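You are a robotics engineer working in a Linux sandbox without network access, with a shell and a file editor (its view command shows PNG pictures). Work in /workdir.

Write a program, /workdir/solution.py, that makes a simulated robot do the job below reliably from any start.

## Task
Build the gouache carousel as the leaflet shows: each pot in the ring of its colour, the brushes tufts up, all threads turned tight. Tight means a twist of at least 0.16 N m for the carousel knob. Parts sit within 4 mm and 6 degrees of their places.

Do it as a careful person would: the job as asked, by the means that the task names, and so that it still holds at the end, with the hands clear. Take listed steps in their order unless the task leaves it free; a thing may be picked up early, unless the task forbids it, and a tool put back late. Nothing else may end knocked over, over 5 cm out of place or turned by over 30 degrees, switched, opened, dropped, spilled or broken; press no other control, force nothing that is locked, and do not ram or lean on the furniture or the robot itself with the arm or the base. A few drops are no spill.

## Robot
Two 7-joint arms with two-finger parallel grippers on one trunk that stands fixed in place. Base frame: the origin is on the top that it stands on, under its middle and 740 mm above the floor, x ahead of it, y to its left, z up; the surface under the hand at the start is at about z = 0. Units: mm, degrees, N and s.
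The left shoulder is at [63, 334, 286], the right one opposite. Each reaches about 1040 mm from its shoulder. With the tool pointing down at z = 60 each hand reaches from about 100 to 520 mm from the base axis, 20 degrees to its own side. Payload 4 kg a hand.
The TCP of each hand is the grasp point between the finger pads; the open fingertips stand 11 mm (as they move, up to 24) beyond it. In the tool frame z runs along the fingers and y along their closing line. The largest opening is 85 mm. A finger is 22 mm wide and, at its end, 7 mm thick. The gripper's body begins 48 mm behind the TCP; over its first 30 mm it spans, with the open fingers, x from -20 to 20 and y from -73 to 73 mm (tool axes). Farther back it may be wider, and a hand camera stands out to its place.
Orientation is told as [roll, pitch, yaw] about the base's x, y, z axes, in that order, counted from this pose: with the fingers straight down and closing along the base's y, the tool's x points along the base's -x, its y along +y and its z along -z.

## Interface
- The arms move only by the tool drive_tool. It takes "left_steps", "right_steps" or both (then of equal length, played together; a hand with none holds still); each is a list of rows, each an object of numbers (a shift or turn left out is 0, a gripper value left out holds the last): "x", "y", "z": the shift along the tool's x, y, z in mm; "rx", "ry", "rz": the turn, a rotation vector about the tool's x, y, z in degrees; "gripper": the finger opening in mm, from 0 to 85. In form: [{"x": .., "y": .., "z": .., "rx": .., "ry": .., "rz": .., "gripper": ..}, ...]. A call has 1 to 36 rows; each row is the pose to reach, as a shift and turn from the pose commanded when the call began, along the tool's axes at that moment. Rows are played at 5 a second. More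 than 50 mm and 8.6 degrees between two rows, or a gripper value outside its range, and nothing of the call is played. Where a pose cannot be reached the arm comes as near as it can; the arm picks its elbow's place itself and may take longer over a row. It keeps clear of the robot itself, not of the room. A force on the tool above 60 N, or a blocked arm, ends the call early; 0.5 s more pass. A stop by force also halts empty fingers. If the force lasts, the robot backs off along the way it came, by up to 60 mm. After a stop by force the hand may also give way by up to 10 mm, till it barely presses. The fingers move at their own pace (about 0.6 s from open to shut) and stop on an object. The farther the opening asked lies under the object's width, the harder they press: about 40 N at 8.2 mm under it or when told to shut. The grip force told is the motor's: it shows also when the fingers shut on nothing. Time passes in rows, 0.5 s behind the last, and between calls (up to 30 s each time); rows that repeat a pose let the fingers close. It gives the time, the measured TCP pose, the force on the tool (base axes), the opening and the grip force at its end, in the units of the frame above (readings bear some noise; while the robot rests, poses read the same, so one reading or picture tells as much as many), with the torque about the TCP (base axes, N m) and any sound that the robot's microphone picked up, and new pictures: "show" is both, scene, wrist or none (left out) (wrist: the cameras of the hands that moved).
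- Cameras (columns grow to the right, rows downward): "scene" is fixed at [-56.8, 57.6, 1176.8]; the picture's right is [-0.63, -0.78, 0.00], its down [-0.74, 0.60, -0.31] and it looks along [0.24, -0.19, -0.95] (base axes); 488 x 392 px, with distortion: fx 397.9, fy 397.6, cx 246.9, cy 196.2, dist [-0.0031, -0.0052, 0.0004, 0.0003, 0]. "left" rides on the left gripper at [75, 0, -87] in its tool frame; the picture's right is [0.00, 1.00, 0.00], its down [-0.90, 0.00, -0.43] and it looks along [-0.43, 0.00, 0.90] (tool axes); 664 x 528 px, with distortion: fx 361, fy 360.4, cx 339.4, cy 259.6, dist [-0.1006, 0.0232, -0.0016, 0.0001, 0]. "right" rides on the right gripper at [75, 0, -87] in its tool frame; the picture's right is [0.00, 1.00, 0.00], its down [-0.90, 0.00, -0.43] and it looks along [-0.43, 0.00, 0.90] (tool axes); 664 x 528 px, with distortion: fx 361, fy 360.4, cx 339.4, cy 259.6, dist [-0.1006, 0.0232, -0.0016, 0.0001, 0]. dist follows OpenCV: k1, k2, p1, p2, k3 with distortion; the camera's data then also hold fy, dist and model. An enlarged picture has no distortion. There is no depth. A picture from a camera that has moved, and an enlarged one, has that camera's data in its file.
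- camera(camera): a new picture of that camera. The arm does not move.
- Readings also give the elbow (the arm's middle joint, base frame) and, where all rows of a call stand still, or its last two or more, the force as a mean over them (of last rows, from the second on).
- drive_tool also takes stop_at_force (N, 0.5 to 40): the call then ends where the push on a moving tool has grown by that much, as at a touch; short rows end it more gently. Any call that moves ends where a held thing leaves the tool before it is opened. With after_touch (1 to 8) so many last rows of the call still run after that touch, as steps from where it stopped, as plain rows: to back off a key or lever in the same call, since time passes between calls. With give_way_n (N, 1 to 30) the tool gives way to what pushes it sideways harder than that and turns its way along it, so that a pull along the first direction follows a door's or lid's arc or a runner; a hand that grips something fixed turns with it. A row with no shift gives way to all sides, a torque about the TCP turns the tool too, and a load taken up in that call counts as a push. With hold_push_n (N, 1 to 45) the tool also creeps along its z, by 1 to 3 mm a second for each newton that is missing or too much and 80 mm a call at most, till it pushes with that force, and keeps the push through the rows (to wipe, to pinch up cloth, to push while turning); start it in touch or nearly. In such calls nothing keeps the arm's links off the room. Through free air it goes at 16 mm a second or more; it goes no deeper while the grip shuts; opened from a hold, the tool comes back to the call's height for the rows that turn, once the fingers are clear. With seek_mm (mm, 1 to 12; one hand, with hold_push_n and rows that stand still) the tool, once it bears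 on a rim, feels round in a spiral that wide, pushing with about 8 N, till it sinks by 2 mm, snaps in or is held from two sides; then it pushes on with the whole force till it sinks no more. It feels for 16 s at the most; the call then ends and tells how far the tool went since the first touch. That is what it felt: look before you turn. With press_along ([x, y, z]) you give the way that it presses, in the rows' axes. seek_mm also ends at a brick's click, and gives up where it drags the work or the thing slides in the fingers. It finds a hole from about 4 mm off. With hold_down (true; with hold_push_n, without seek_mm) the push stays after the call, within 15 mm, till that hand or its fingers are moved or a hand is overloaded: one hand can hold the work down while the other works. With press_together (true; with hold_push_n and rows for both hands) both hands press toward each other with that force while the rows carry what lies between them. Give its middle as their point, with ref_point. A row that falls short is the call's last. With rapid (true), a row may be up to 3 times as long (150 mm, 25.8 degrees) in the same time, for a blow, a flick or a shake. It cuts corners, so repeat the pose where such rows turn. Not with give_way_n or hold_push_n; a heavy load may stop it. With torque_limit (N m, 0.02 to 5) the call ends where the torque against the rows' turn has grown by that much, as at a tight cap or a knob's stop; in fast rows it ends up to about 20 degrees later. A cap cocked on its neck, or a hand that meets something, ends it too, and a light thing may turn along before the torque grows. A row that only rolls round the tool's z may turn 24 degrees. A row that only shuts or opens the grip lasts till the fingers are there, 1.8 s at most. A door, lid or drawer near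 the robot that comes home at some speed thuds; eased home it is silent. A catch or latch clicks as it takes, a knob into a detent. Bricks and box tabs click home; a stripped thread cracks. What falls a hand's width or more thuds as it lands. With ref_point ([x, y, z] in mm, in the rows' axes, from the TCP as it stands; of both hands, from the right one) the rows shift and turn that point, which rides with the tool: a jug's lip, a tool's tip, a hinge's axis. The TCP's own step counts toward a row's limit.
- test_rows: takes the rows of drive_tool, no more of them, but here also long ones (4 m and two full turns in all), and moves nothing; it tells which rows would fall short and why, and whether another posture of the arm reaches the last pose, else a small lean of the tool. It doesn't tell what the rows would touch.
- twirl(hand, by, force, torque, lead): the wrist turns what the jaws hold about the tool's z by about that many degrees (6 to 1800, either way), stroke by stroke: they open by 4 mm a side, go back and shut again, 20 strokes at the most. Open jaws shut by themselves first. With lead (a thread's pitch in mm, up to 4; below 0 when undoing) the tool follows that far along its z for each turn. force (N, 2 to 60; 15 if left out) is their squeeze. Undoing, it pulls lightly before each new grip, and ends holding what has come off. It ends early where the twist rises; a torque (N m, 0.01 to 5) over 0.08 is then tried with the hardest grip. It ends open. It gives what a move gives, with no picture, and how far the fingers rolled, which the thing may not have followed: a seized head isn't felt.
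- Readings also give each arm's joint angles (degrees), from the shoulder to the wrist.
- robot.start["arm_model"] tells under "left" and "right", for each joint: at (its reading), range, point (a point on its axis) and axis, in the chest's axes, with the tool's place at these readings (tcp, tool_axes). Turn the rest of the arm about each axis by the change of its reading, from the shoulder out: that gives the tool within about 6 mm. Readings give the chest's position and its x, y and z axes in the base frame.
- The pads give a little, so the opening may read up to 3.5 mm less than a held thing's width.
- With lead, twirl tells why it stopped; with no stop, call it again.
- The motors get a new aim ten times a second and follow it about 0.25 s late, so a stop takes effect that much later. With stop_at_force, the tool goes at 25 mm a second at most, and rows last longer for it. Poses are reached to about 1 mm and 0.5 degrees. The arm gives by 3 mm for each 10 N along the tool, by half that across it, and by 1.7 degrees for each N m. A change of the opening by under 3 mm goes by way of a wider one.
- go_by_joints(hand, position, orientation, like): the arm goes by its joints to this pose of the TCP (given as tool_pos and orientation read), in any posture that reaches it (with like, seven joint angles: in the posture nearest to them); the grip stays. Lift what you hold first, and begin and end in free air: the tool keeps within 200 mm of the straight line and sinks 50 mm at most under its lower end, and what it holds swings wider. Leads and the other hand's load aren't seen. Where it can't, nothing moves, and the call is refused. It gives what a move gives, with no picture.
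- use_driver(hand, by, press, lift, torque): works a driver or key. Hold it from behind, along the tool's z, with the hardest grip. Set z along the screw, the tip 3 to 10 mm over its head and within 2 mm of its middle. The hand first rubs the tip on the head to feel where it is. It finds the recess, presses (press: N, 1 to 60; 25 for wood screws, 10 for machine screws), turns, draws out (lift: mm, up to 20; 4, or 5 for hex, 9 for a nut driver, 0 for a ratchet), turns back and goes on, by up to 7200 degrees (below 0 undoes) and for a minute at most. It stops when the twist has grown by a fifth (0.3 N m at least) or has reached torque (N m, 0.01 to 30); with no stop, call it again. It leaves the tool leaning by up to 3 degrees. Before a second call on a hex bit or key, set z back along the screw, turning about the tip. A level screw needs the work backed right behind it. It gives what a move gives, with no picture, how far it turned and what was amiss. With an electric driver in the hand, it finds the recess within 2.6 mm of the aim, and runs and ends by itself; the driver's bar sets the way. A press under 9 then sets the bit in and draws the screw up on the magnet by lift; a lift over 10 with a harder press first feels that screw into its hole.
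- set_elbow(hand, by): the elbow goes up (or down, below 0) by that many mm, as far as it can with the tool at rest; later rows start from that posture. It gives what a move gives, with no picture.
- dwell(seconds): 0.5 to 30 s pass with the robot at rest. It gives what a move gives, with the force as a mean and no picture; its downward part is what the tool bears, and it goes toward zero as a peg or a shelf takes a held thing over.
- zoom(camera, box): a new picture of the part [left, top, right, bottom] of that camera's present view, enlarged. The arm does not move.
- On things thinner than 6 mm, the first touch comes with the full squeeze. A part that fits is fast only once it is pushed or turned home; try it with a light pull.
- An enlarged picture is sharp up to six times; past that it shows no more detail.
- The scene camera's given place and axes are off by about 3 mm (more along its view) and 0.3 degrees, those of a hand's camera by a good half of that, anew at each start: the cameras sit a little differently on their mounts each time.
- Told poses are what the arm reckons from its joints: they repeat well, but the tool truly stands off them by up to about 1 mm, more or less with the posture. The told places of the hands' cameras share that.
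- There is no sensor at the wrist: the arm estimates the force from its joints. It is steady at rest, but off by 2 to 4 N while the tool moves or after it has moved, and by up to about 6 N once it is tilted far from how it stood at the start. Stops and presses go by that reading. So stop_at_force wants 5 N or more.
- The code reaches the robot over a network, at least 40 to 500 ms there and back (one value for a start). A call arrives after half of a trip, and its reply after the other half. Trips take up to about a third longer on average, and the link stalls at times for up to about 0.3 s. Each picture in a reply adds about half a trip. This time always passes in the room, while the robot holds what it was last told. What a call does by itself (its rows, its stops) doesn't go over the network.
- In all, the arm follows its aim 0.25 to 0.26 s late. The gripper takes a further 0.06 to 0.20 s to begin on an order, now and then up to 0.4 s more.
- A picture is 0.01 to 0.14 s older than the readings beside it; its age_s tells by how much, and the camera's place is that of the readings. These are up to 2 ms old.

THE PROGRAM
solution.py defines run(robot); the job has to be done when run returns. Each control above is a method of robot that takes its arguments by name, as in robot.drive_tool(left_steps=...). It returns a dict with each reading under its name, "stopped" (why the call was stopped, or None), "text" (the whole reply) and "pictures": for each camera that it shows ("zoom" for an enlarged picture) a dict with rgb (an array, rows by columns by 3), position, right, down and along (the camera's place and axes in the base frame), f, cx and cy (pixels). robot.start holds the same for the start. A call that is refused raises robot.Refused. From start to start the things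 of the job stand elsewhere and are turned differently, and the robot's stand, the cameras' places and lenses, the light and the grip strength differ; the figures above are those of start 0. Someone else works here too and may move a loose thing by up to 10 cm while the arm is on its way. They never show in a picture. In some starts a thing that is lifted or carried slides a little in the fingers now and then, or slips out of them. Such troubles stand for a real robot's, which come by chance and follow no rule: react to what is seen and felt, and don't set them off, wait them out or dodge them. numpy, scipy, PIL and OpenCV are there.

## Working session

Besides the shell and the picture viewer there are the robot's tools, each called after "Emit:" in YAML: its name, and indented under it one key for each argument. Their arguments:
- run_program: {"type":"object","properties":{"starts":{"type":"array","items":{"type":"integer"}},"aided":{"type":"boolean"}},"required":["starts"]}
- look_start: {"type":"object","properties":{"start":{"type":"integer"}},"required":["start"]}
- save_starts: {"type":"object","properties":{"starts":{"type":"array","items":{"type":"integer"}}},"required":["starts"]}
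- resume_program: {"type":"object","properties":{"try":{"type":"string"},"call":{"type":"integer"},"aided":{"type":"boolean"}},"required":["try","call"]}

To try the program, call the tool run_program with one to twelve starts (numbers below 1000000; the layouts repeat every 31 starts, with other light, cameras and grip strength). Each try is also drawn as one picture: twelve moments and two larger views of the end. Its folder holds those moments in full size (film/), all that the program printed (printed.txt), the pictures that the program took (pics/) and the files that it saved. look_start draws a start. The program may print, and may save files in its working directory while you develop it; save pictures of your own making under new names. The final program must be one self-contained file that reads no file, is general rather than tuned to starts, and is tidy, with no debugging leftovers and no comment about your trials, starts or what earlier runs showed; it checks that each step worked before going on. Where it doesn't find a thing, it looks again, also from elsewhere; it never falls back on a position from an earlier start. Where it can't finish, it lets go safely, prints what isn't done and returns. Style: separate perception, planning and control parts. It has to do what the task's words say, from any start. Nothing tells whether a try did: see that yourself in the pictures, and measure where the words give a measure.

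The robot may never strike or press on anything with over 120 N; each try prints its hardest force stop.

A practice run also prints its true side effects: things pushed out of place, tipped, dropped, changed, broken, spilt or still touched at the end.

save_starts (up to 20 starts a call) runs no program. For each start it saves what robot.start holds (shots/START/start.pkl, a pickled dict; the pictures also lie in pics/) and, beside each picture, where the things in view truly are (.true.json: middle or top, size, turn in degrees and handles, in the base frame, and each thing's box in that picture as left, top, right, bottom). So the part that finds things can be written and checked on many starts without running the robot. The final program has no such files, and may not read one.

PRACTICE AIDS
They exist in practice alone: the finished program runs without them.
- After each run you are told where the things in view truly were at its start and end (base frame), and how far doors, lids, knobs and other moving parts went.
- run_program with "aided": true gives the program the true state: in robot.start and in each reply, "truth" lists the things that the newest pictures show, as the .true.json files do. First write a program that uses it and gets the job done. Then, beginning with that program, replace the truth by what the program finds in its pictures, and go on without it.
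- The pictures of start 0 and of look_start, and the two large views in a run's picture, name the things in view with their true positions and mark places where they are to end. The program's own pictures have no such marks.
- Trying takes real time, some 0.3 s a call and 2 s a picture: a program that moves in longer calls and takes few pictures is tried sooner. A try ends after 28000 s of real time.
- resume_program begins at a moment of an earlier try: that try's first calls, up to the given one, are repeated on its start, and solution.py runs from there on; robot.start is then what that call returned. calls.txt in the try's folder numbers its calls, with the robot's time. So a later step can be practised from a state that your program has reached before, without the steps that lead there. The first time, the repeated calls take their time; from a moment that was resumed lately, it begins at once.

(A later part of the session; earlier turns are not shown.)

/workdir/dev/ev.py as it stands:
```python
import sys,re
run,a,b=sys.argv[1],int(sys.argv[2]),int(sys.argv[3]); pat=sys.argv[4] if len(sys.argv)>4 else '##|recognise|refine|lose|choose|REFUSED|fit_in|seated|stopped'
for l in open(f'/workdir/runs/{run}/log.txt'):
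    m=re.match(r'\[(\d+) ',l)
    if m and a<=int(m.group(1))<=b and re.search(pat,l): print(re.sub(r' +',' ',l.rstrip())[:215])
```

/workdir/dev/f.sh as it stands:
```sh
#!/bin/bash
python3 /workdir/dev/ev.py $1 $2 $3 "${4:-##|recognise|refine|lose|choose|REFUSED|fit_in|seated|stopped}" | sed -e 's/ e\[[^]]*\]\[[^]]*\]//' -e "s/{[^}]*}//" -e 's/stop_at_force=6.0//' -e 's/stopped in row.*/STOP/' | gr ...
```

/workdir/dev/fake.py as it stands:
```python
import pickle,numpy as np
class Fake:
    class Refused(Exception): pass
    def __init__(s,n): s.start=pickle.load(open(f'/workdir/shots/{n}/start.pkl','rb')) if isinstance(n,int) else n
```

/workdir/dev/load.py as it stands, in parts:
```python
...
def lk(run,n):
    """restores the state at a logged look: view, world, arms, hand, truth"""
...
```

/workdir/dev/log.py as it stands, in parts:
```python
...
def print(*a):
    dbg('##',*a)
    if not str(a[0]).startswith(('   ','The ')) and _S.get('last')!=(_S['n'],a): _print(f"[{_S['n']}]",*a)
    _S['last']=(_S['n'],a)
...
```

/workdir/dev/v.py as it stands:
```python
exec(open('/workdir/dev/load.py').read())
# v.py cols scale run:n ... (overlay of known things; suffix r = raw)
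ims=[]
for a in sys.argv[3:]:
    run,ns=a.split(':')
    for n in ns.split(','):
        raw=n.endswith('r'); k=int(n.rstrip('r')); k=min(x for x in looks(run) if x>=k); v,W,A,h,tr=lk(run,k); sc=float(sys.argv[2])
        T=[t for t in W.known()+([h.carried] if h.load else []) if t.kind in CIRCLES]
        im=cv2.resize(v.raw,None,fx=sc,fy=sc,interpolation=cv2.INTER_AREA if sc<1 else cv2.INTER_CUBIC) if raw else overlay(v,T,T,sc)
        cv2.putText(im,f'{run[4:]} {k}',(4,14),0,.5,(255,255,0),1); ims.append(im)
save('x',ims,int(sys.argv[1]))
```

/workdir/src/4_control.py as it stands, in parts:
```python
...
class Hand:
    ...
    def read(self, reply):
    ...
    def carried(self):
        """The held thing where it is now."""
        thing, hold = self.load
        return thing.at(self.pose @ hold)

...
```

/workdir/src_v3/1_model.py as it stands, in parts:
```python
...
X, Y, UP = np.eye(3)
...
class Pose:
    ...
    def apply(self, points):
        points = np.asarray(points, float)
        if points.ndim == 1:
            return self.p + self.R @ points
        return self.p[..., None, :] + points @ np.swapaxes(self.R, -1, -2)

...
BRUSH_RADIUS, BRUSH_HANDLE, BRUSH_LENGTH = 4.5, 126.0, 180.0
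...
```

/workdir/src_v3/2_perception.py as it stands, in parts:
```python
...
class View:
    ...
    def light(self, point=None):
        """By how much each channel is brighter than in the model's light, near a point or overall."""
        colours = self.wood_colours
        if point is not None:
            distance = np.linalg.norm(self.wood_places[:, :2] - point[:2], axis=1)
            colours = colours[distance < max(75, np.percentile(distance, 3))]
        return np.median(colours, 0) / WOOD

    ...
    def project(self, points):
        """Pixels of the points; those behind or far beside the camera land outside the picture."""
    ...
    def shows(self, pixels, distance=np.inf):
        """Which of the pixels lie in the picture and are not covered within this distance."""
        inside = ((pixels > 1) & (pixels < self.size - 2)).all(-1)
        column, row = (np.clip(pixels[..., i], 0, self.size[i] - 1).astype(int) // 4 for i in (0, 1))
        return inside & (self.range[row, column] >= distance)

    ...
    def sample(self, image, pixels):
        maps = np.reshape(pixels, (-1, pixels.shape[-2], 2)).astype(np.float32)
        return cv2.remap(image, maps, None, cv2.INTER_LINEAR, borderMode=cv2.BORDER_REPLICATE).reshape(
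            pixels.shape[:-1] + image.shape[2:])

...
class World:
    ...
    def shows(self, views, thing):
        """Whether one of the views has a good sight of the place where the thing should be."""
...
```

```bash
cd /workdir && dev/f.sh 020_start20 512 661 "##|fit_in|refine|lose|recognise|stopped" 150 | grep -v "hand takes" | head -60
```

```text
[514 1131s] ## DROP brush at [381. 13. 176.]
[517 1135s] ## Trouble: the brush slipped out of the fingers
[523 1146s] recognise brush n1 at [476.62 -54.98 4.27] -> mid [455.59 -32.07 11.68] axis [ 0.65 -0.76 0.03] merit 1.31 lead 0.53 truth []
[526 1155s] recognise brush n2 at [455.59 -32.07 11.68] -> mid [456.97 -33.7 9.1 ] axis [ 0.64 -0.76 -0.07] merit 1.02 lead 0.36 truth []
[529 1165s] recognise brush n3 at [456.97 -33.7 9.1 ] -> mid [457.04 -33.59 8.51] axis [ 0.64 -0.76 -0.07] merit 1.13 lead 0.56 truth []
[533 1182s] refine [408.12 8.2 4.5 ] truth [] mid [497.16 21.34 4.5 ]
[535 1184s] refine [406.96 8.24 4.5 ] truth [] mid [496.01 21.29 4.5 ]
[537 1188s] lose brush [496.01 21.29 4.5 ] pick
[543 1202s] fit_in_hand sup 0.73 d [-0.03 0.18 -1.23] rot [ 0. -0.2 -0.09] hold [-79.89 0.18 21.17]
[545 1204s] fit_in_hand sup 0.83 d [ 0.5 -0.01 1.63] rot [ 0. 0.05 -0.01] hold [-79.38 0.17 22.8 ]
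[554 1232s] refine [162.95 59.72 16. ] truth [[137.0, 146.0, 16.0]] mid [137.03 145.9 16. ]
[556 1235s] refine [162.57 59.31 16. ] truth [] mid [136.89 145.57 16. ]
[558 1239s] lose brush [136.89 145.57 16. ] pick
[563 1251s] fit_in_hand sup 0.82 d [0.52 0.44 1.9 ] rot [-0.07 0.24 -0.13] hold [-52.66 0.44 59.23]
[565 1253s] fit_in_hand sup 0.80 d [ 0.21 -0.01 0.01] rot [-0.01 0.13 -0.01] hold [-52.44 0.43 59.24]
[567 1256s] drive r 21x  -> [390.2, -90.9, 139.5] F [-1.2, 1.6, 1.0] Tz 0.03 w 8.8 37.6 STOP
[567 1256s] ## Trouble: the brush stopped 34.1 mm short of its place
[569 1258s] fit_in_hand sup 0.76 d [ 0.35 -0.1 -0.08] rot [ 0.08 -0.09 0.14] hold [-52.09 0.33 59.16]
[571 1260s] fit_in_hand sup 0.76 d [ 0.11 -0.05 0.19] rot [0.01 0.1 0.02] hold [-51.98 0.28 59.35]
[573 1263s] drive r 21x  -> [389.8, -90.9, 139.4] F [-1.7, -0.3, 1.4] Tz -0.11 w 8.8 37.0 STOP
[573 1263s] ## Trouble: the brush stopped 34.3 mm short of its place
[575 1265s] fit_in_hand sup 0.81 d [ 0.15 0.02 -0.03] rot [ 0. -0.15 0.01] hold [-51.83 0.3 59.32]
[577 1267s] fit_in_hand sup 0.75 d [ 0.17 -0.03 -0.11] rot [0. 0.07 0.01] hold [-51.66 0.27 59.22]
[579 1270s] drive r 21x  -> [392.6, -93.7, 139.5] F [-1.0, 1.4, 1.5] Tz 0.05 w 8.8 38.0 STOP
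[579 1270s] ## Trouble: the brush stopped 34.9 mm short of its place
[581 1272s] fit_in_hand sup 0.72 d [0.1 0.1 0.25] rot [-0.03 0.08 -0.05] hold [-51.56 0.37 59.47]
[583 1274s] fit_in_hand sup 0.85 d [ 0.29 -0.04 0.62] rot [0.01 0.27 0.01] hold [-51.27 0.32 60.09]
[591 1304s] lose brush [457.04 -33.59 8.51] refine
[591 1304s] ## Trouble: the brush is not where it was
[597 1313s] recognise brush n1 at [514.71 -1.21 4.41] -> mid [501.88 11.73 26.37] axis [ 0.69 -0.67 -0.26] merit 1.44 lead 0.41 truth []
[599 1318s] recognise brush n2 at [501.88 11.73 26.37] -> mid [502.25 12.03 4.14] axis [ 0.71 -0.7 -0. ] merit 1.41 lead 0.38 truth []
[601 1326s] recognise brush n3 at [502.25 12.03 4.14] -> mid [502.35 11.59 4.68] axis [ 0.71 -0.7 0. ] merit 1.38 lead 0.33 truth []
[605 1345s] refine [438.2 75.62 4.5 ] truth [[502.0, 12.0, 5.0]] mid [502.03 12.16 4.5 ]
[607 1348s] refine [438.23 75.92 4.5 ] truth [[502.0, 12.0, 5.0]] mid [502.17 12.58 4.5 ]
[609 1351s] lose brush [502.17 12.58 4.5 ] pick
[612 1357s] go_by l -> [338.5, 47.1, 95.6] F [-0.4, -0.9, -1.3] Tz -0.14 w 0.0 26.6 stopped (left hand): the held thing left the tool; the commanded p
[612 1357s] TEXT heard: thud | stopped (left hand): the held thing left the tool; the commanded pose is now the measured one
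[612 1357s] ## Trouble: the brush slipped out of the fingers
[618 1367s] recognise brush n1 at [257.8 104.44 4.01] -> mid [328.8 101.14 9.27] axis [ 0.99 -0.07 -0.09] merit 1.53 lead 0.53 truth [('gouache brush'
[620 1373s] recognise brush n2 at [328.8 101.14 9.27] -> mid [329.76 100.78 3.67] axis [ 1. -0.08 0.03] merit 1.39 lead 0.48 truth [('gouache brush', 
[623 1383s] recognise brush n3 at [329.76 100.78 3.67] -> mid [329.41 100.79 4.94] axis [ 1. -0.08 -0.01] merit 1.43 lead 0.57 truth []
[627 1396s] refine [240.13 107.32 4.5 ] truth [] mid [329.87 100.54 4.5 ]
[629 1398s] refine [239.02 106.22 4.5 ] truth [] mid [328.8 99.95 4.5 ]
[631 1402s] lose brush [328.8 99.95 4.5 ] pick
[641 1420s] fit_in_hand sup 0.76 d [-0.75 0.47 -0.4 ] rot [-0.11 -0.18 -0.28] hold [-75.12 0.47 52.49]
[643 1422s] fit_in_hand sup 0.69 d [-0.3 0.13 1.75] rot [-0. -0.21 -0.01] hold [-75.42 0.61 54.24]
[661 1464s] ## The carousel is built.
```

```bash
cd /workdir && dev/f.sh 020_start14 490 930 "##|refine|lose|recognise" 150 | awk 'NR<=14 || /##|lose|refine/' | head -50; dev/f.sh 020_start14 490 930 "recognise" 150 | wc -l; sed -n 600,780p src/2_perception.py
```

```text
[490 1096s] lose brush [288.09 396.85 16. ] pick
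[493 1101s] ## DROP brush at [243. 347. 114.]
[496 1107s] ## Trouble: the brush slipped out of the fingers
[503 1118s] recognise brush n1 at [401.83 156.3 54.14] -> mid [292.22 39.85 55.32] axis [-0.7 -0.65 -0.29] merit 0.42 lead 0.30 truth [('rinsing cup',
[505 1122s] recognise brush n1 at [235.52 350.06 30. ] -> mid [381.08 201.02 99.89] axis [ 0.51 -0.52 -0.69] merit 0.00 lead 0.00 truth []
[517 1162s] recognise brush n1 at [423.31 128.33 55.21] -> mid [294.75 32.7 89.79] axis [ 0.03 -0.02 1. ] merit 0.10 lead 0.02 truth []
[529 1195s] recognise brush n1 at [272.13 39.92 55.7 ] -> mid [352.04 144.33 163.89] axis [ 0.42 -0.2 -0.89] merit 0.53 lead 0.01 truth []
[532 1202s] recognise brush n2 at [352.04 144.33 163.89] -> mid [315.63 61.01 29.49] axis [-0.81 -0.49 0.33] merit 0.74 lead 0.45 truth []
[534 1208s] recognise brush n3 at [315.63 61.01 29.49] -> mid [312.54 64.4 29.61] axis [-0.74 -0.6 0.31] merit 0.51 lead 0.15 truth []
[536 1216s] recognise brush n4 at [312.54 64.4 29.61] -> mid [397.53 150.75 19.14] axis [ 0.76 -0.65 -0. ] merit 0.00 lead 0.00 truth []
[539 1227s] recognise brush n1 at [256.63 0.45 46.49] -> mid [384.3 104.53 104.43] axis [ 0.49 0.41 -0.77] merit 0.83 lead 0.83 truth []
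[542 1234s] recognise brush n2 at [384.3 104.53 104.43] -> mid [420.48 135.36 21.69] axis [ 0.49 -0.85 -0.18] merit 0.19 lead 0.07 truth []
[551 1263s] recognise brush n1 at [ 44.93 -404.67 3.35] -> mid [ -0. -342.94 50.18] axis [-0.58 0.58 -0.58] merit 0.00 lead 0.00 truth []
[553 1268s] recognise brush n1 at [259.12 0.78 45.96] -> mid [367.11 107.22 117.08] axis [ 0.44 0.43 -0.78] merit 0.86 lead 0.86 truth []
[691 1646s] ## The left hand takes the brush to: tube 0
[694 1665s] refine [240.82 312.14 16. ] truth [] mid [250.36 401.63 16. ]
[696 1667s] refine [241.28 312.32 16. ] truth [] mid [250.41 401.85 16. ]
[698 1671s] lose brush [250.41 401.85 16. ] pick
[910 2288s] ## The left hand takes the brush to: tube 1
[913 2300s] refine [204.46 316.12 16. ] truth [] mid [213.64 405.65 16. ]
[915 2302s] refine [203.84 315.65 16. ] truth [] mid [213.31 405.15 16. ]
[917 2307s] lose brush [213.31 405.15 16. ] pick
[921 2316s] ## DROP brush at [241. 391. 128.]
[924 2321s] ## Trouble: the brush slipped out of the fingers
67
        return found

    def find_wheel(self, views, sheet):
        wheel = self.wheel
        for place in sheet.peaks(roundness(views, sheet, WHEEL_FLOOR, WHEEL_RADIUS), 0.3, 60)[0][:3]:
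            guess = wheel.at(Pose(place, turn(UP, wheel_turn(views, place))))
            if fit_on_table(views, guess) > 0.4:
                wheel.pose = guess.pose
                return [wheel]
        return []

    def still_there(self, views, thing):
        """Whether the views show a thing about where it was, and if so puts its pose right."""
        starts = [thing.pose, *(thing.pose.shifted(by) for by in 4 * heading(np.arange(0, 360, 60.0)))]
        if thing is self.wheel:
            starts[1:1] = [thing.pose @ Pose(0 * UP, turn(UP, angle)) for angle in (-3, 3, -6, 6)]
        support, pose = 0.45, None
        for guess in map(thing.at, starts):
            merit = fit_on_table(views, guess, self.known(but=thing))
            if merit > support:
                support, pose = merit + 0.05, guess.pose
            if merit > 0.7:
                break
        if pose is not None:
            thing.pose = pose
            self.follow_rack(thing)
        return pose is not None

    def follow_rack(self, brush):
        """Puts the rack's pose right by that of a brush that lies in one of its slots."""
        if brush.kind == "brush" and self.rack.pose is not None:
            along, across, level = self.rack.pose.inverse().apply(brush.pose.p)
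            slot = RACK_PITCH * np.clip(round(across / RACK_PITCH), -1, 1)
            if np.abs([along, across - slot, level - BRUSH_ON_RACK]).max() < 8 and angle_between(brush.pose.axis, self.rack.pose.R[:, 0]) < 5:
                self.rack.pose = Pose(brush.pose.p * [1, 1, 0], turn(UP, azimuth(brush.pose.axis))) @ Pose(-slot * Y)

    def find_standing(self, views, sheet, sought):
        """Matches round top edges and their colours with the parts sought, surest match first."""
        matches = []
        large = [thing for thing in (self.wheel, self.base) if thing.pose is not None and thing not in sought]
        for kind in sorted({thing.kind for thing in sought}):
            things = [thing for thing in sought if thing.kind == kind]
            level, radius, patch = self.TOPS[kind]
            for place, score in zip(*sheet.peaks(roundness(views, sheet, level, radius), 0.42, 20)):
                if not self.on_table(place) or any(
                        np.hypot(*(place - thing.pose.p)[:2]) < thing.radius + 5 for thing in large):
                    continue
                misfits = colour_misfits(views, place + level * UP + patch, [thing.paint for thing in things],
                                         0.3 if kind in ("cup", "base") else 0.11)
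                for thing, misfit in zip(things, misfits):
                    cost = misfit + 30 * max(0.8 - score, 0)
                    if thing.pose is not None:
                        cost += -6 if np.linalg.norm(place - thing.pose.p) < 8 else 100
                    matches.append((cost, thing, place))
        found = []
        for cost, thing, place in sorted(matches, key=lambda match: match[0]):
            if cost > 17 or thing in found or any(
                    np.linalg.norm(place - other.pose.p) < 0.8 * (thing.radius + other.radius) for other in found):
                continue
            guess = thing.at(Pose(place))
            if fit_on_table(views, guess, self.known(but=thing)) < (0.3 if thing.pose is None else 0.2):
                continue
            if thing.pose is None or self.shows(views, thing):
                thing.pose = guess.pose
            found.append(thing)
        return found

    def find_brushes(self, views, sheet):
        """Finds the brushes that have not been seen yet, and by them their rack."""
        missing, found = [brush for brush in self.brushes if brush.pose is None and not brush.lost], []
        for level in (BRUSH_ON_RACK, BRUSH_RADIUS):
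            for pose in brush_guesses(views, sheet, level)[:6] if missing else ():
                guess = Thing("brush", pose=pose)
                if (missing and over_rack(views, pose) == (level == BRUSH_ON_RACK) and fit_on_table(views, guess) > 0.3
                        and all(np.linalg.norm(guess.middle - other.middle) > 25 for other in self.known(but=self.rack))):
                    found.append(missing.pop())
                    found[-1].pose = guess.pose
        racked = [brush for brush in self.brushes if brush.pose is not None and abs(brush.pose.p[2] - BRUSH_ON_RACK) < 1]
        if found and racked:
            self.rack.pose = Pose(np.mean([brush.pose.p for brush in racked], 0) * [1, 1, 0],
                                  turn(UP, azimuth(sum(brush.pose.axis for brush in racked))))
        return found

    def recognise(self, clues, thing, place):
        """The likeliest pose of a thing near the place, its merit by colours and edges, and its lead over unlike poses."""
        seats = [self.seat_pose(seat) for seat in self.free_seats(thing) if thing is not self.wheel]
        views, others, results = [clue.view for clue in clues], self.known(but=thing), []
        poses = likely_poses(clues, thing, place)
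        levelled = [thing.at(pose).squared() for pose in poses[:4]]
        poses += [guess.pose.raised(-guess.lowest) for guess in levelled if guess.lowest < 15]
        for pose in poses + [seat for seat in seats if np.linalg.norm(seat.p - place) < 80]:
            guess = thing.at(pose)
            support = fit(views, guess, [3, 3, 3, 6, 6, 6], others=others, reaches=(4, 2.5, 1.5, 1.2, 0.8, 0.6))
            results.append((min(resemblance(clues, guess, guess.pose) + support, 2.4 * support), guess.pose))
        merit, pose = max(results, key=lambda result: result[0])
        unlike = [worth for worth, other in results if 40 < angle_between(other.axis, pose.axis) < (140 if thing is self.bearing else 181)]
        return pose, merit, merit - max(unlike, default=0.0)

    def accept(self, clues, thing, pose):
        """Notes a recognised part; a pot is taken for the one whose colour it shows best."""
        if thing.kind == "pot":
            thing = max((pot for pot in self.pots if pot.seat is None),
                        key=lambda pot: resemblance(clues, pot, pose) + 0.12 * (pot.pose is None))
        thing.pose = pose
        self.settle(thing)

    def settle(self, thing):
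        """Takes a part that is all but in a seat, or all but squarely on the table, to be just so."""
        if thing.kind == "bearing" and thing.pose.axis[2] < 0:
            thing.pose = thing.flipped().pose
        slant, square = angle_between(thing.pose.axis, UP), thing.squared()
        if angle_between(thing.pose.axis, square.pose.axis) < (2 if thing.kind in ("brush", "wheel") else 6) and abs(square.lowest) < 3:
            thing.pose = square.pose.raised(-square.lowest)
        for seat in self.free_seats(thing):
            off = thing.pose.p - self.seat_pose(seat).p
            if thing is not self.knob and slant < 4 and np.hypot(*off[:2]) < 5 and -5 < off[2] < 3:
                thing.seat = seat
                self.reseat()

    def refine(self, view, thing, whole):
        """Pins down a thing that a hand is about to take; whole, all round it is looked over too."""
        known = self.known()
        found = self.update([view], thing.middle, 160.0) if whole else []
        if thing not in found and (thing.pose is None or not self.still_there([view], thing)):
            thing.lose()
        for other in known:
            if other.lost:
                raise Trouble(f"the {other.name} is not where it was")

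    def rings_shown(self, view):
        """How many of the wheel's coloured rings the view has a good sight of."""
        rings = self.wheel.pose.apply(np.array([SEATS[colour][0] + 19 * UP for colour in RING_COLOURS]))
        return np.sum(view.covers(rings) > 0.3)

    def track(self, view, carried=()):
        """Follows the carousel: its base or, once that is on, its wheel, which is free to turn."""
        body, level = (self.wheel, WHEEL_LEVEL) if self.wheel.seat is not None else (self.base, 0.0)
        others = self.known(but=body) + list(carried)
        if len(match_edges(view, body, others, 4)[0]) < 30:
            return

        def places():
            yield body.pose.p * [1, 1, 0]
            sheet = Sheet(body.pose.p[:2] - 280, body.pose.p[:2] + 280, 2.0)
            yield from sheet.peaks(roundness([view], sheet, level + SOLIDS[body.kind][0][4], body.radius), 0.3, 60)[0][:2]

        for place in places():
            angles = [azimuth(body.pose.R[:, 0])]
            if body is self.wheel and self.rings_shown(view) > 2:
                angles.append(wheel_turn([view], place + level * UP))
                if angle_between(*heading(np.array(angles))) > 8:
                    del angles[0]
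            for angle in angles:
                guess = body.at(Pose(place + level * UP, turn(UP, angle)))
                spread = [3, 3, 0.7, 0.3, 0.3, 3] if body is self.wheel else [3, 3, 0.5, 0, 0, 0]
                if fit([view], guess, spread, others=others, reaches=(4, 2.5, 1.2, 0.8, 0.5)) > 0.4:
                    self.base.pose = Pose(guess.pose.p - level * UP)
                    body.pose = guess.pose
                    self.reseat()
                    return
        raise Trouble("the carousel was not seen clearly")

    def knob_on_spindle(self, view):
        """Whether the view shows the knob on the spindle, however far it is turned down."""
        return any(fit([view], self.knob.at(self.knob.pose.raised(rise)), [1, 1, 3, 2, 2, 0]) > 0.42 for rise in (0, 4, 8))

    def looks_seated(self, view, thing):
        """Whether the view shows a built-in part where it belongs, and the right way up."""
        guess = thing.at(thing.pose)
        play = 3.0 if thing.kind == "brush" else 1.0
        support = fit([view], guess, [0.7 * play, 0.7 * play, 3, play, play, 0], others=self.known(but=thing),
                      reaches=(2 + play, 1 + play, 2, 1.2, 0.8))
        off = guess.pose.p - thing.pose.p
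        if support < 0.42 or np.hypot(*off[:2]) > 2 + 2 * play or not -3 - play < off[2] < 2.2:
            return False
        if thing.kind == "brush":
            return support > 0.55
        clues = [Clues(view, self, thing)]
        upright, inverted = (resemblance(clues, thing, pose) for pose in (guess.pose, guess.flipped().pose))
        return upright > max(inverted - 0.1, -0.15)
```

```bash
cd /workdir && OMP_NUM_THREADS=1 python3 dev/v.py 3 0.66 020_start14:488r,500r,505r,510r,514r,520r
```

```text
(no output)
```

View /workdir/view/x.png

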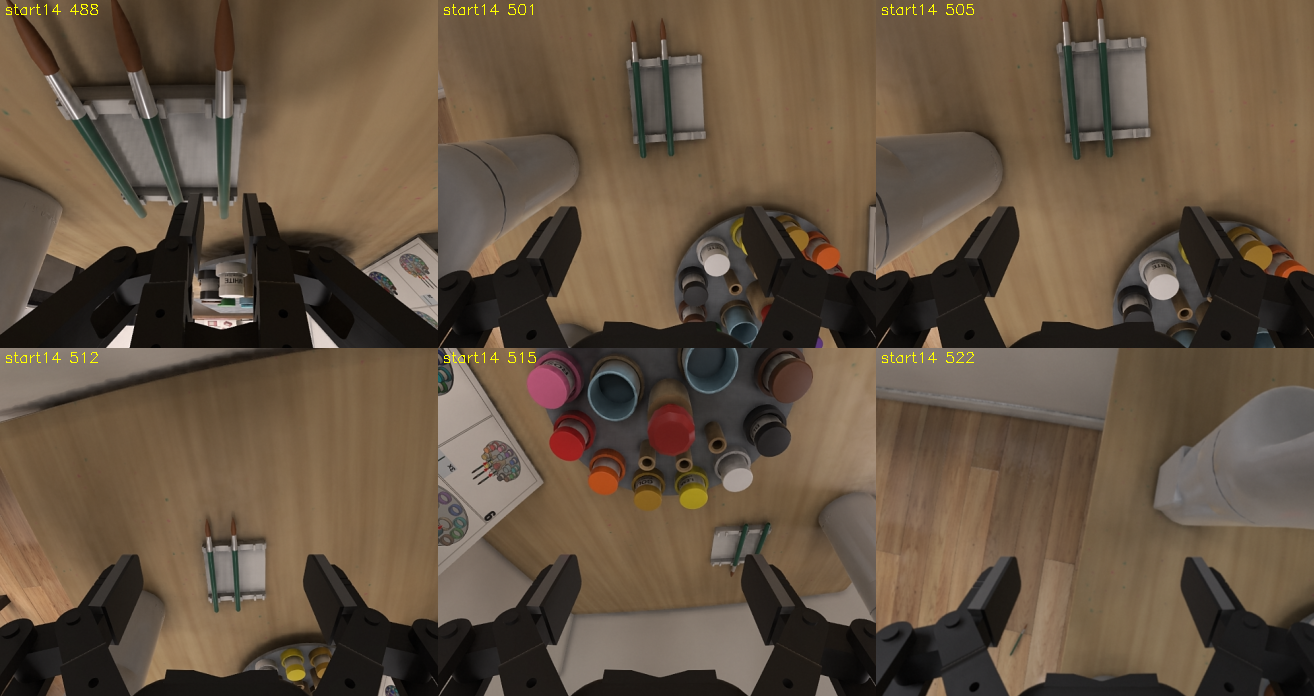

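```bash
cd /workdir && sed -n 1,125p src/2_perception.py
```

```text
# =============================================================================
# Perception
# =============================================================================

GAMMA = 2.2


class View:
    """One picture with its camera, and the pixels that the robot itself covers."""

    def __init__(self, picture, tool, mount, blockers):
        self.tool, self.pose = tool, tool @ mount
        self.focal = np.array([picture["f"], picture.get("fy", picture["f"])])
        self.centre = np.array([picture["cx"], picture["cy"]])
        self.dist = np.array(picture.get("dist", np.zeros(5)), float)
        self.rgb = cv2.GaussianBlur(np.asarray(picture["rgb"], np.float32), (0, 0), 0.7)
        self.tone = np.log(self.rgb + 0.25 * np.median(self.rgb) + 4)
        self.linear = cv2.GaussianBlur((np.float32(picture["rgb"]) / np.median(self.rgb + 1)) ** GAMMA, (0, 0), 0.7)
        self.size = np.array(self.rgb.shape[1::-1])
        grid = np.stack(np.meshgrid(*(np.arange(1.5, n, 4) for n in self.size)), -1)
        self.coarse_rays = self.rays(grid)
        self.range = np.full(grid.shape[:2], np.inf, np.float32)
        self.coarse_rgb = self.sample(self.rgb, grid)
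        self.coarse_places = self.pose.p + self.coarse_rays * self.pose.p[2] / np.maximum(-self.coarse_rays[..., 2:], 1e-3)
        self.cover(blockers)
        self.find_table(self.coarse_places, self.coarse_rgb)

    def find_table(self, places, colours):
        """Picks out the wood of the table, which tells the colour of the light."""
        red, green, blue = np.moveaxis(np.log(colours + 2), -1, 0)
        warmth = red - blue
        wooden = (self.clear & (np.abs(places[..., 0] - 320) < 360) & (np.abs(places[..., 1]) < 700)
                  & (np.abs(warmth - 0.6) < 0.4) & (np.abs(red - green - 0.38 * warmth) < 0.09) & (colours[..., 0] < 250))
        if wooden.sum() < 50:
            wooden = np.ones_like(wooden)
        wooden &= warmth > np.percentile(warmth[wooden], 60) - 0.2
        self.wood_places, self.wood_colours = places[wooden], colours[wooden]

    def light(self, point=None):
        """By how much each channel is brighter than in the model's light, near a point or overall."""
        colours = self.wood_colours
        if point is not None:
            distance = np.linalg.norm(self.wood_places[:, :2] - point[:2], axis=1)
            colours = colours[distance < max(75, np.percentile(distance, 3))]
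        return np.median(colours, 0) / WOOD

    def cover(self, balls):
        """Notes the pixels in which these balls (x, y, z, radius) lie, and how far off they are."""
        to = balls[:, :3] - self.pose.p
        tangent2 = (to ** 2).sum(1) - balls[:, 3] ** 2
        ahead = (to @ self.pose.axis > 0) & (tangent2 > 400)
        cones = (to[ahead] / np.sqrt(tangent2[ahead, None])).astype(np.float32)
        near = np.float32(np.linalg.norm(to, axis=1) - balls[:, 3])[ahead]
        ranges = np.where(self.coarse_rays.astype(np.float32) @ cones.T < 1, np.inf, near)
        self.range = np.minimum(self.range, ranges.min(-1, initial=np.inf))

    @property
    def clear(self):
        return np.isinf(self.range)

    def rays(self, pixels):
        lens = np.array([[self.focal[0], 0, self.centre[0]], [0, self.focal[1], self.centre[1]], [0, 0, 1]])
        flat = cv2.undistortPoints(np.reshape(pixels, (-1, 1, 2)).astype(float), lens, self.dist)
        flat = flat.reshape(np.shape(pixels))
        return unit(np.concatenate([flat, np.ones_like(flat[..., :1])], -1)) @ self.pose.R.T

    def project(self, points):
        """Pixels of the points; those behind or far beside the camera land outside the picture."""
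        local = (points - self.pose.p) @ self.pose.R
        x, y = (local[..., i] / np.maximum(local[..., 2], 1.0) for i in (0, 1))
        r2 = np.minimum(x * x + y * y, 3.0)
        k1, k2, p1, p2, k3 = self.dist
        gain = 1 + r2 * (k1 + r2 * (k2 + r2 * k3))
        bent = np.stack([x * gain + 2 * p1 * x * y + p2 * (r2 + 2 * x * x),
                         y * gain + 2 * p2 * x * y + p1 * (r2 + 2 * y * y)], -1)
        return np.where(((local[..., 2] > 1) & (r2 < 3))[..., None], bent * self.focal + self.centre, -999.0)

    def shows(self, pixels, distance=np.inf):
        """Which of the pixels lie in the picture and are not covered within this distance."""
        inside = ((pixels > 1) & (pixels < self.size - 2)).all(-1)
        column, row = (np.clip(pixels[..., i], 0, self.size[i] - 1).astype(int) // 4 for i in (0, 1))
        return inside & (self.range[row, column] >= distance)

    def covers(self, points):
        """How well the picture shows each of the points, from 0 to 1."""
        return self.shows(self.project(points)) * np.clip(steepness(self, points) / 0.25, 0, 1)

    def sample(self, image, pixels):
        maps = np.reshape(pixels, (-1, pixels.shape[-2], 2)).astype(np.float32)
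        return cv2.remap(image, maps, None, cv2.INTER_LINEAR, borderMode=cv2.BORDER_REPLICATE).reshape(
            pixels.shape[:-1] + image.shape[2:])

    def colours(self, points):
        """The colours at those of the points that the picture shows."""
        pixels = self.project(np.reshape(points, (-1, 3)))
        return self.sample(self.rgb, pixels)[self.shows(pixels)]


class Sheet:
    """A level grid over the table, on which pictures are laid out as seen from straight above."""

    def __init__(self, low, high, step):
        self.step = step
        self.xs, self.ys = (np.arange(a, b, step) for a, b in zip(low, high))
        self.points = np.stack([*np.meshgrid(self.xs, self.ys, indexing="ij"),
                                np.zeros((len(self.xs), len(self.ys)))], -1).astype(np.float32)

    def lay(self, view, image, level):
        """The image on the plane at that level, and where the picture shows the plane."""
        pixels = view.project(self.points + level * UP)
        return view.sample(image, pixels), view.shows(pixels)

    def peaks(self, score, least, apart):
        """Places (x, y, 0) and values of the score's local maxima, best first."""
        width = 2 * int(apart / self.step) + 1
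        top = (score >= cv2.dilate(score, np.ones((width, width), np.uint8))) & (score > least)
        order = np.argsort(-score[top])
        return self.points[top][order].astype(float), score[top][order]


def steepness(view, points):
    """How much a view counts at these points: less from afar and at a slant."""
    to = view.pose.p - points
    distance = np.linalg.norm(to, axis=-1)
    return (np.maximum(to[..., 2], 0) / distance) ** 4 * 300 / np.maximum(distance, 200)
```

```bash
cd /workdir && cat > dev/t39.py <<'E'
exec(open('/workdir/dev/load.py').read())
import re,os
def brush_slide(view, pose):
    stations = np.arange(-110.0, BRUSH_LENGTH + 30)
    pixels = view.project(pose.apply(stations[:, None] * UP))
    colours = view.sample(view.rgb, pixels) / view.light()
    red, green, blue = np.log(colours + 8).T
    handle = np.clip((green - red) / 0.15, -1, 1) * np.clip(colours.max(1) / 60, 0, 1) * view.shows(pixels, 0.0)
    slides = np.arange(-20.0, 100.0)
    along = stations + slides[:, None]
    scores = (((along > 0) & (along < BRUSH_HANDLE)) * handle).sum(1) - 0.05 * np.abs(slides)
    return slides[scores.argmax()], scores.max()-scores[20], handle
res=[];ims=[]
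for d in sorted(glob.glob('/workdir/runs/01[6-9]_*')+glob.glob('/workdir/runs/020_*')):
    run=os.path.basename(d); out=[]
    for l in open(d+'/log.txt'):
        m=re.match(r'\[(\d+) .*fit_in_hand sup ([\d.]+)',l)
        if not m or int(m[1])<400: continue
        dd=pickle.load(open(f'{d}/look{int(m[1]):04d}.pkl','rb')); ld_=dd['hands'][dd['side']=='right'][4]
        if not ld_ or ld_[0]<18 or ld_[0]>20: continue
        v,W,A,h,tr=lk(run,int(m[1])); s,gain,hd=brush_slide(v,h.carried.pose)
        res.append((s,gain)); 
        if abs(s)>4: out.append(f'{m[1]}:{s:.0f}/{gain:.0f}/{m[2]}')
    print(run,*out,flush=True)
r=np.array(res); print(len(r),np.percentile(r[:,0],[1,10,50,90,99]),np.percentile(r[:,1],[50,90,99]))
E
OMP_NUM_THREADS=1 timeout 570 python3 dev/t39.py
```

```text
016_start11 451:6/7/0.74 453:6/5/0.77 472:7/7/0.86 474:7/4/0.88
016_start13
016_start14 471:6/6/0.83 493:6/10/0.91 495:6/5/0.91
016_start2
016_start5 548:7/3/0.82 550:6/2/0.82 568:6/1/0.89 570:5/1/0.83 590:6/4/0.86 592:5/2/0.80
016_start6 491:7/9/0.87 493:6/3/0.85 511:11/10/0.87 513:10/7/0.87
016_start8
016_start9 521:5/3/0.88 523:6/2/0.82 541:5/1/0.86 543:6/1/0.84
017_start16 479:7/5/0.85 481:6/2/0.85 499:10/2/0.84 501:9/1/0.86 519:10/11/0.94 521:10/11/0.94
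017_start17 530:7/7/0.89 532:6/3/0.89 550:7/5/0.87 552:6/2/0.84
017_start19 537:6/3/0.87 539:6/3/0.85 557:6/2/0.87 559:5/1/0.80
017_start20
017_start22 499:12/8/0.89 501:11/7/0.83 520:6/2/0.84
017_start23 553:6/2/0.92 555:6/3/0.86 574:5/3/0.85 595:6/6/0.75 597:5/4/0.82
017_start24 475:5/1/0.82 512:6/9/0.84 514:6/6/0.83
017_start25 491:15/17/0.90 493:9/13/0.90
018_start17 623:7/8/0.84 625:6/3/0.87 643:7/3/0.91 645:6/3/0.86
018_start27 632:7/5/0.85 634:5/0/0.85 652:8/11/0.91 654:6/4/0.87 673:7/4/0.85 675:6/3/0.85
018_start28 575:7/5/0.93 577:6/3/0.86 595:7/5/0.84 597:6/2/0.82 616:7/7/0.85 618:6/4/0.87
018_start30 619:7/5/0.87 621:6/3/0.85 658:10/10/0.93 660:10/9/0.92
019_start14
019_start19 539:6/4/0.85 541:6/3/0.87 611:5/6/0.72 613:6/8/0.78 632:6/6/0.79
019_start2 587:67/56/0.73 593:56/62/0.70 595:55/62/0.68
019_start9 520:7/8/0.80 522:6/5/0.83 541:7/7/0.87 543:6/4/0.82 589:6/6/0.74
020_start11 515:38/48/0.07
020_start14
020_start20
020_start5 616:8/2/0.86 618:9/2/0.92
166 [-3.   -1.5   5.    8.5  55.35] [ 2.09  8.03 58.01]
```

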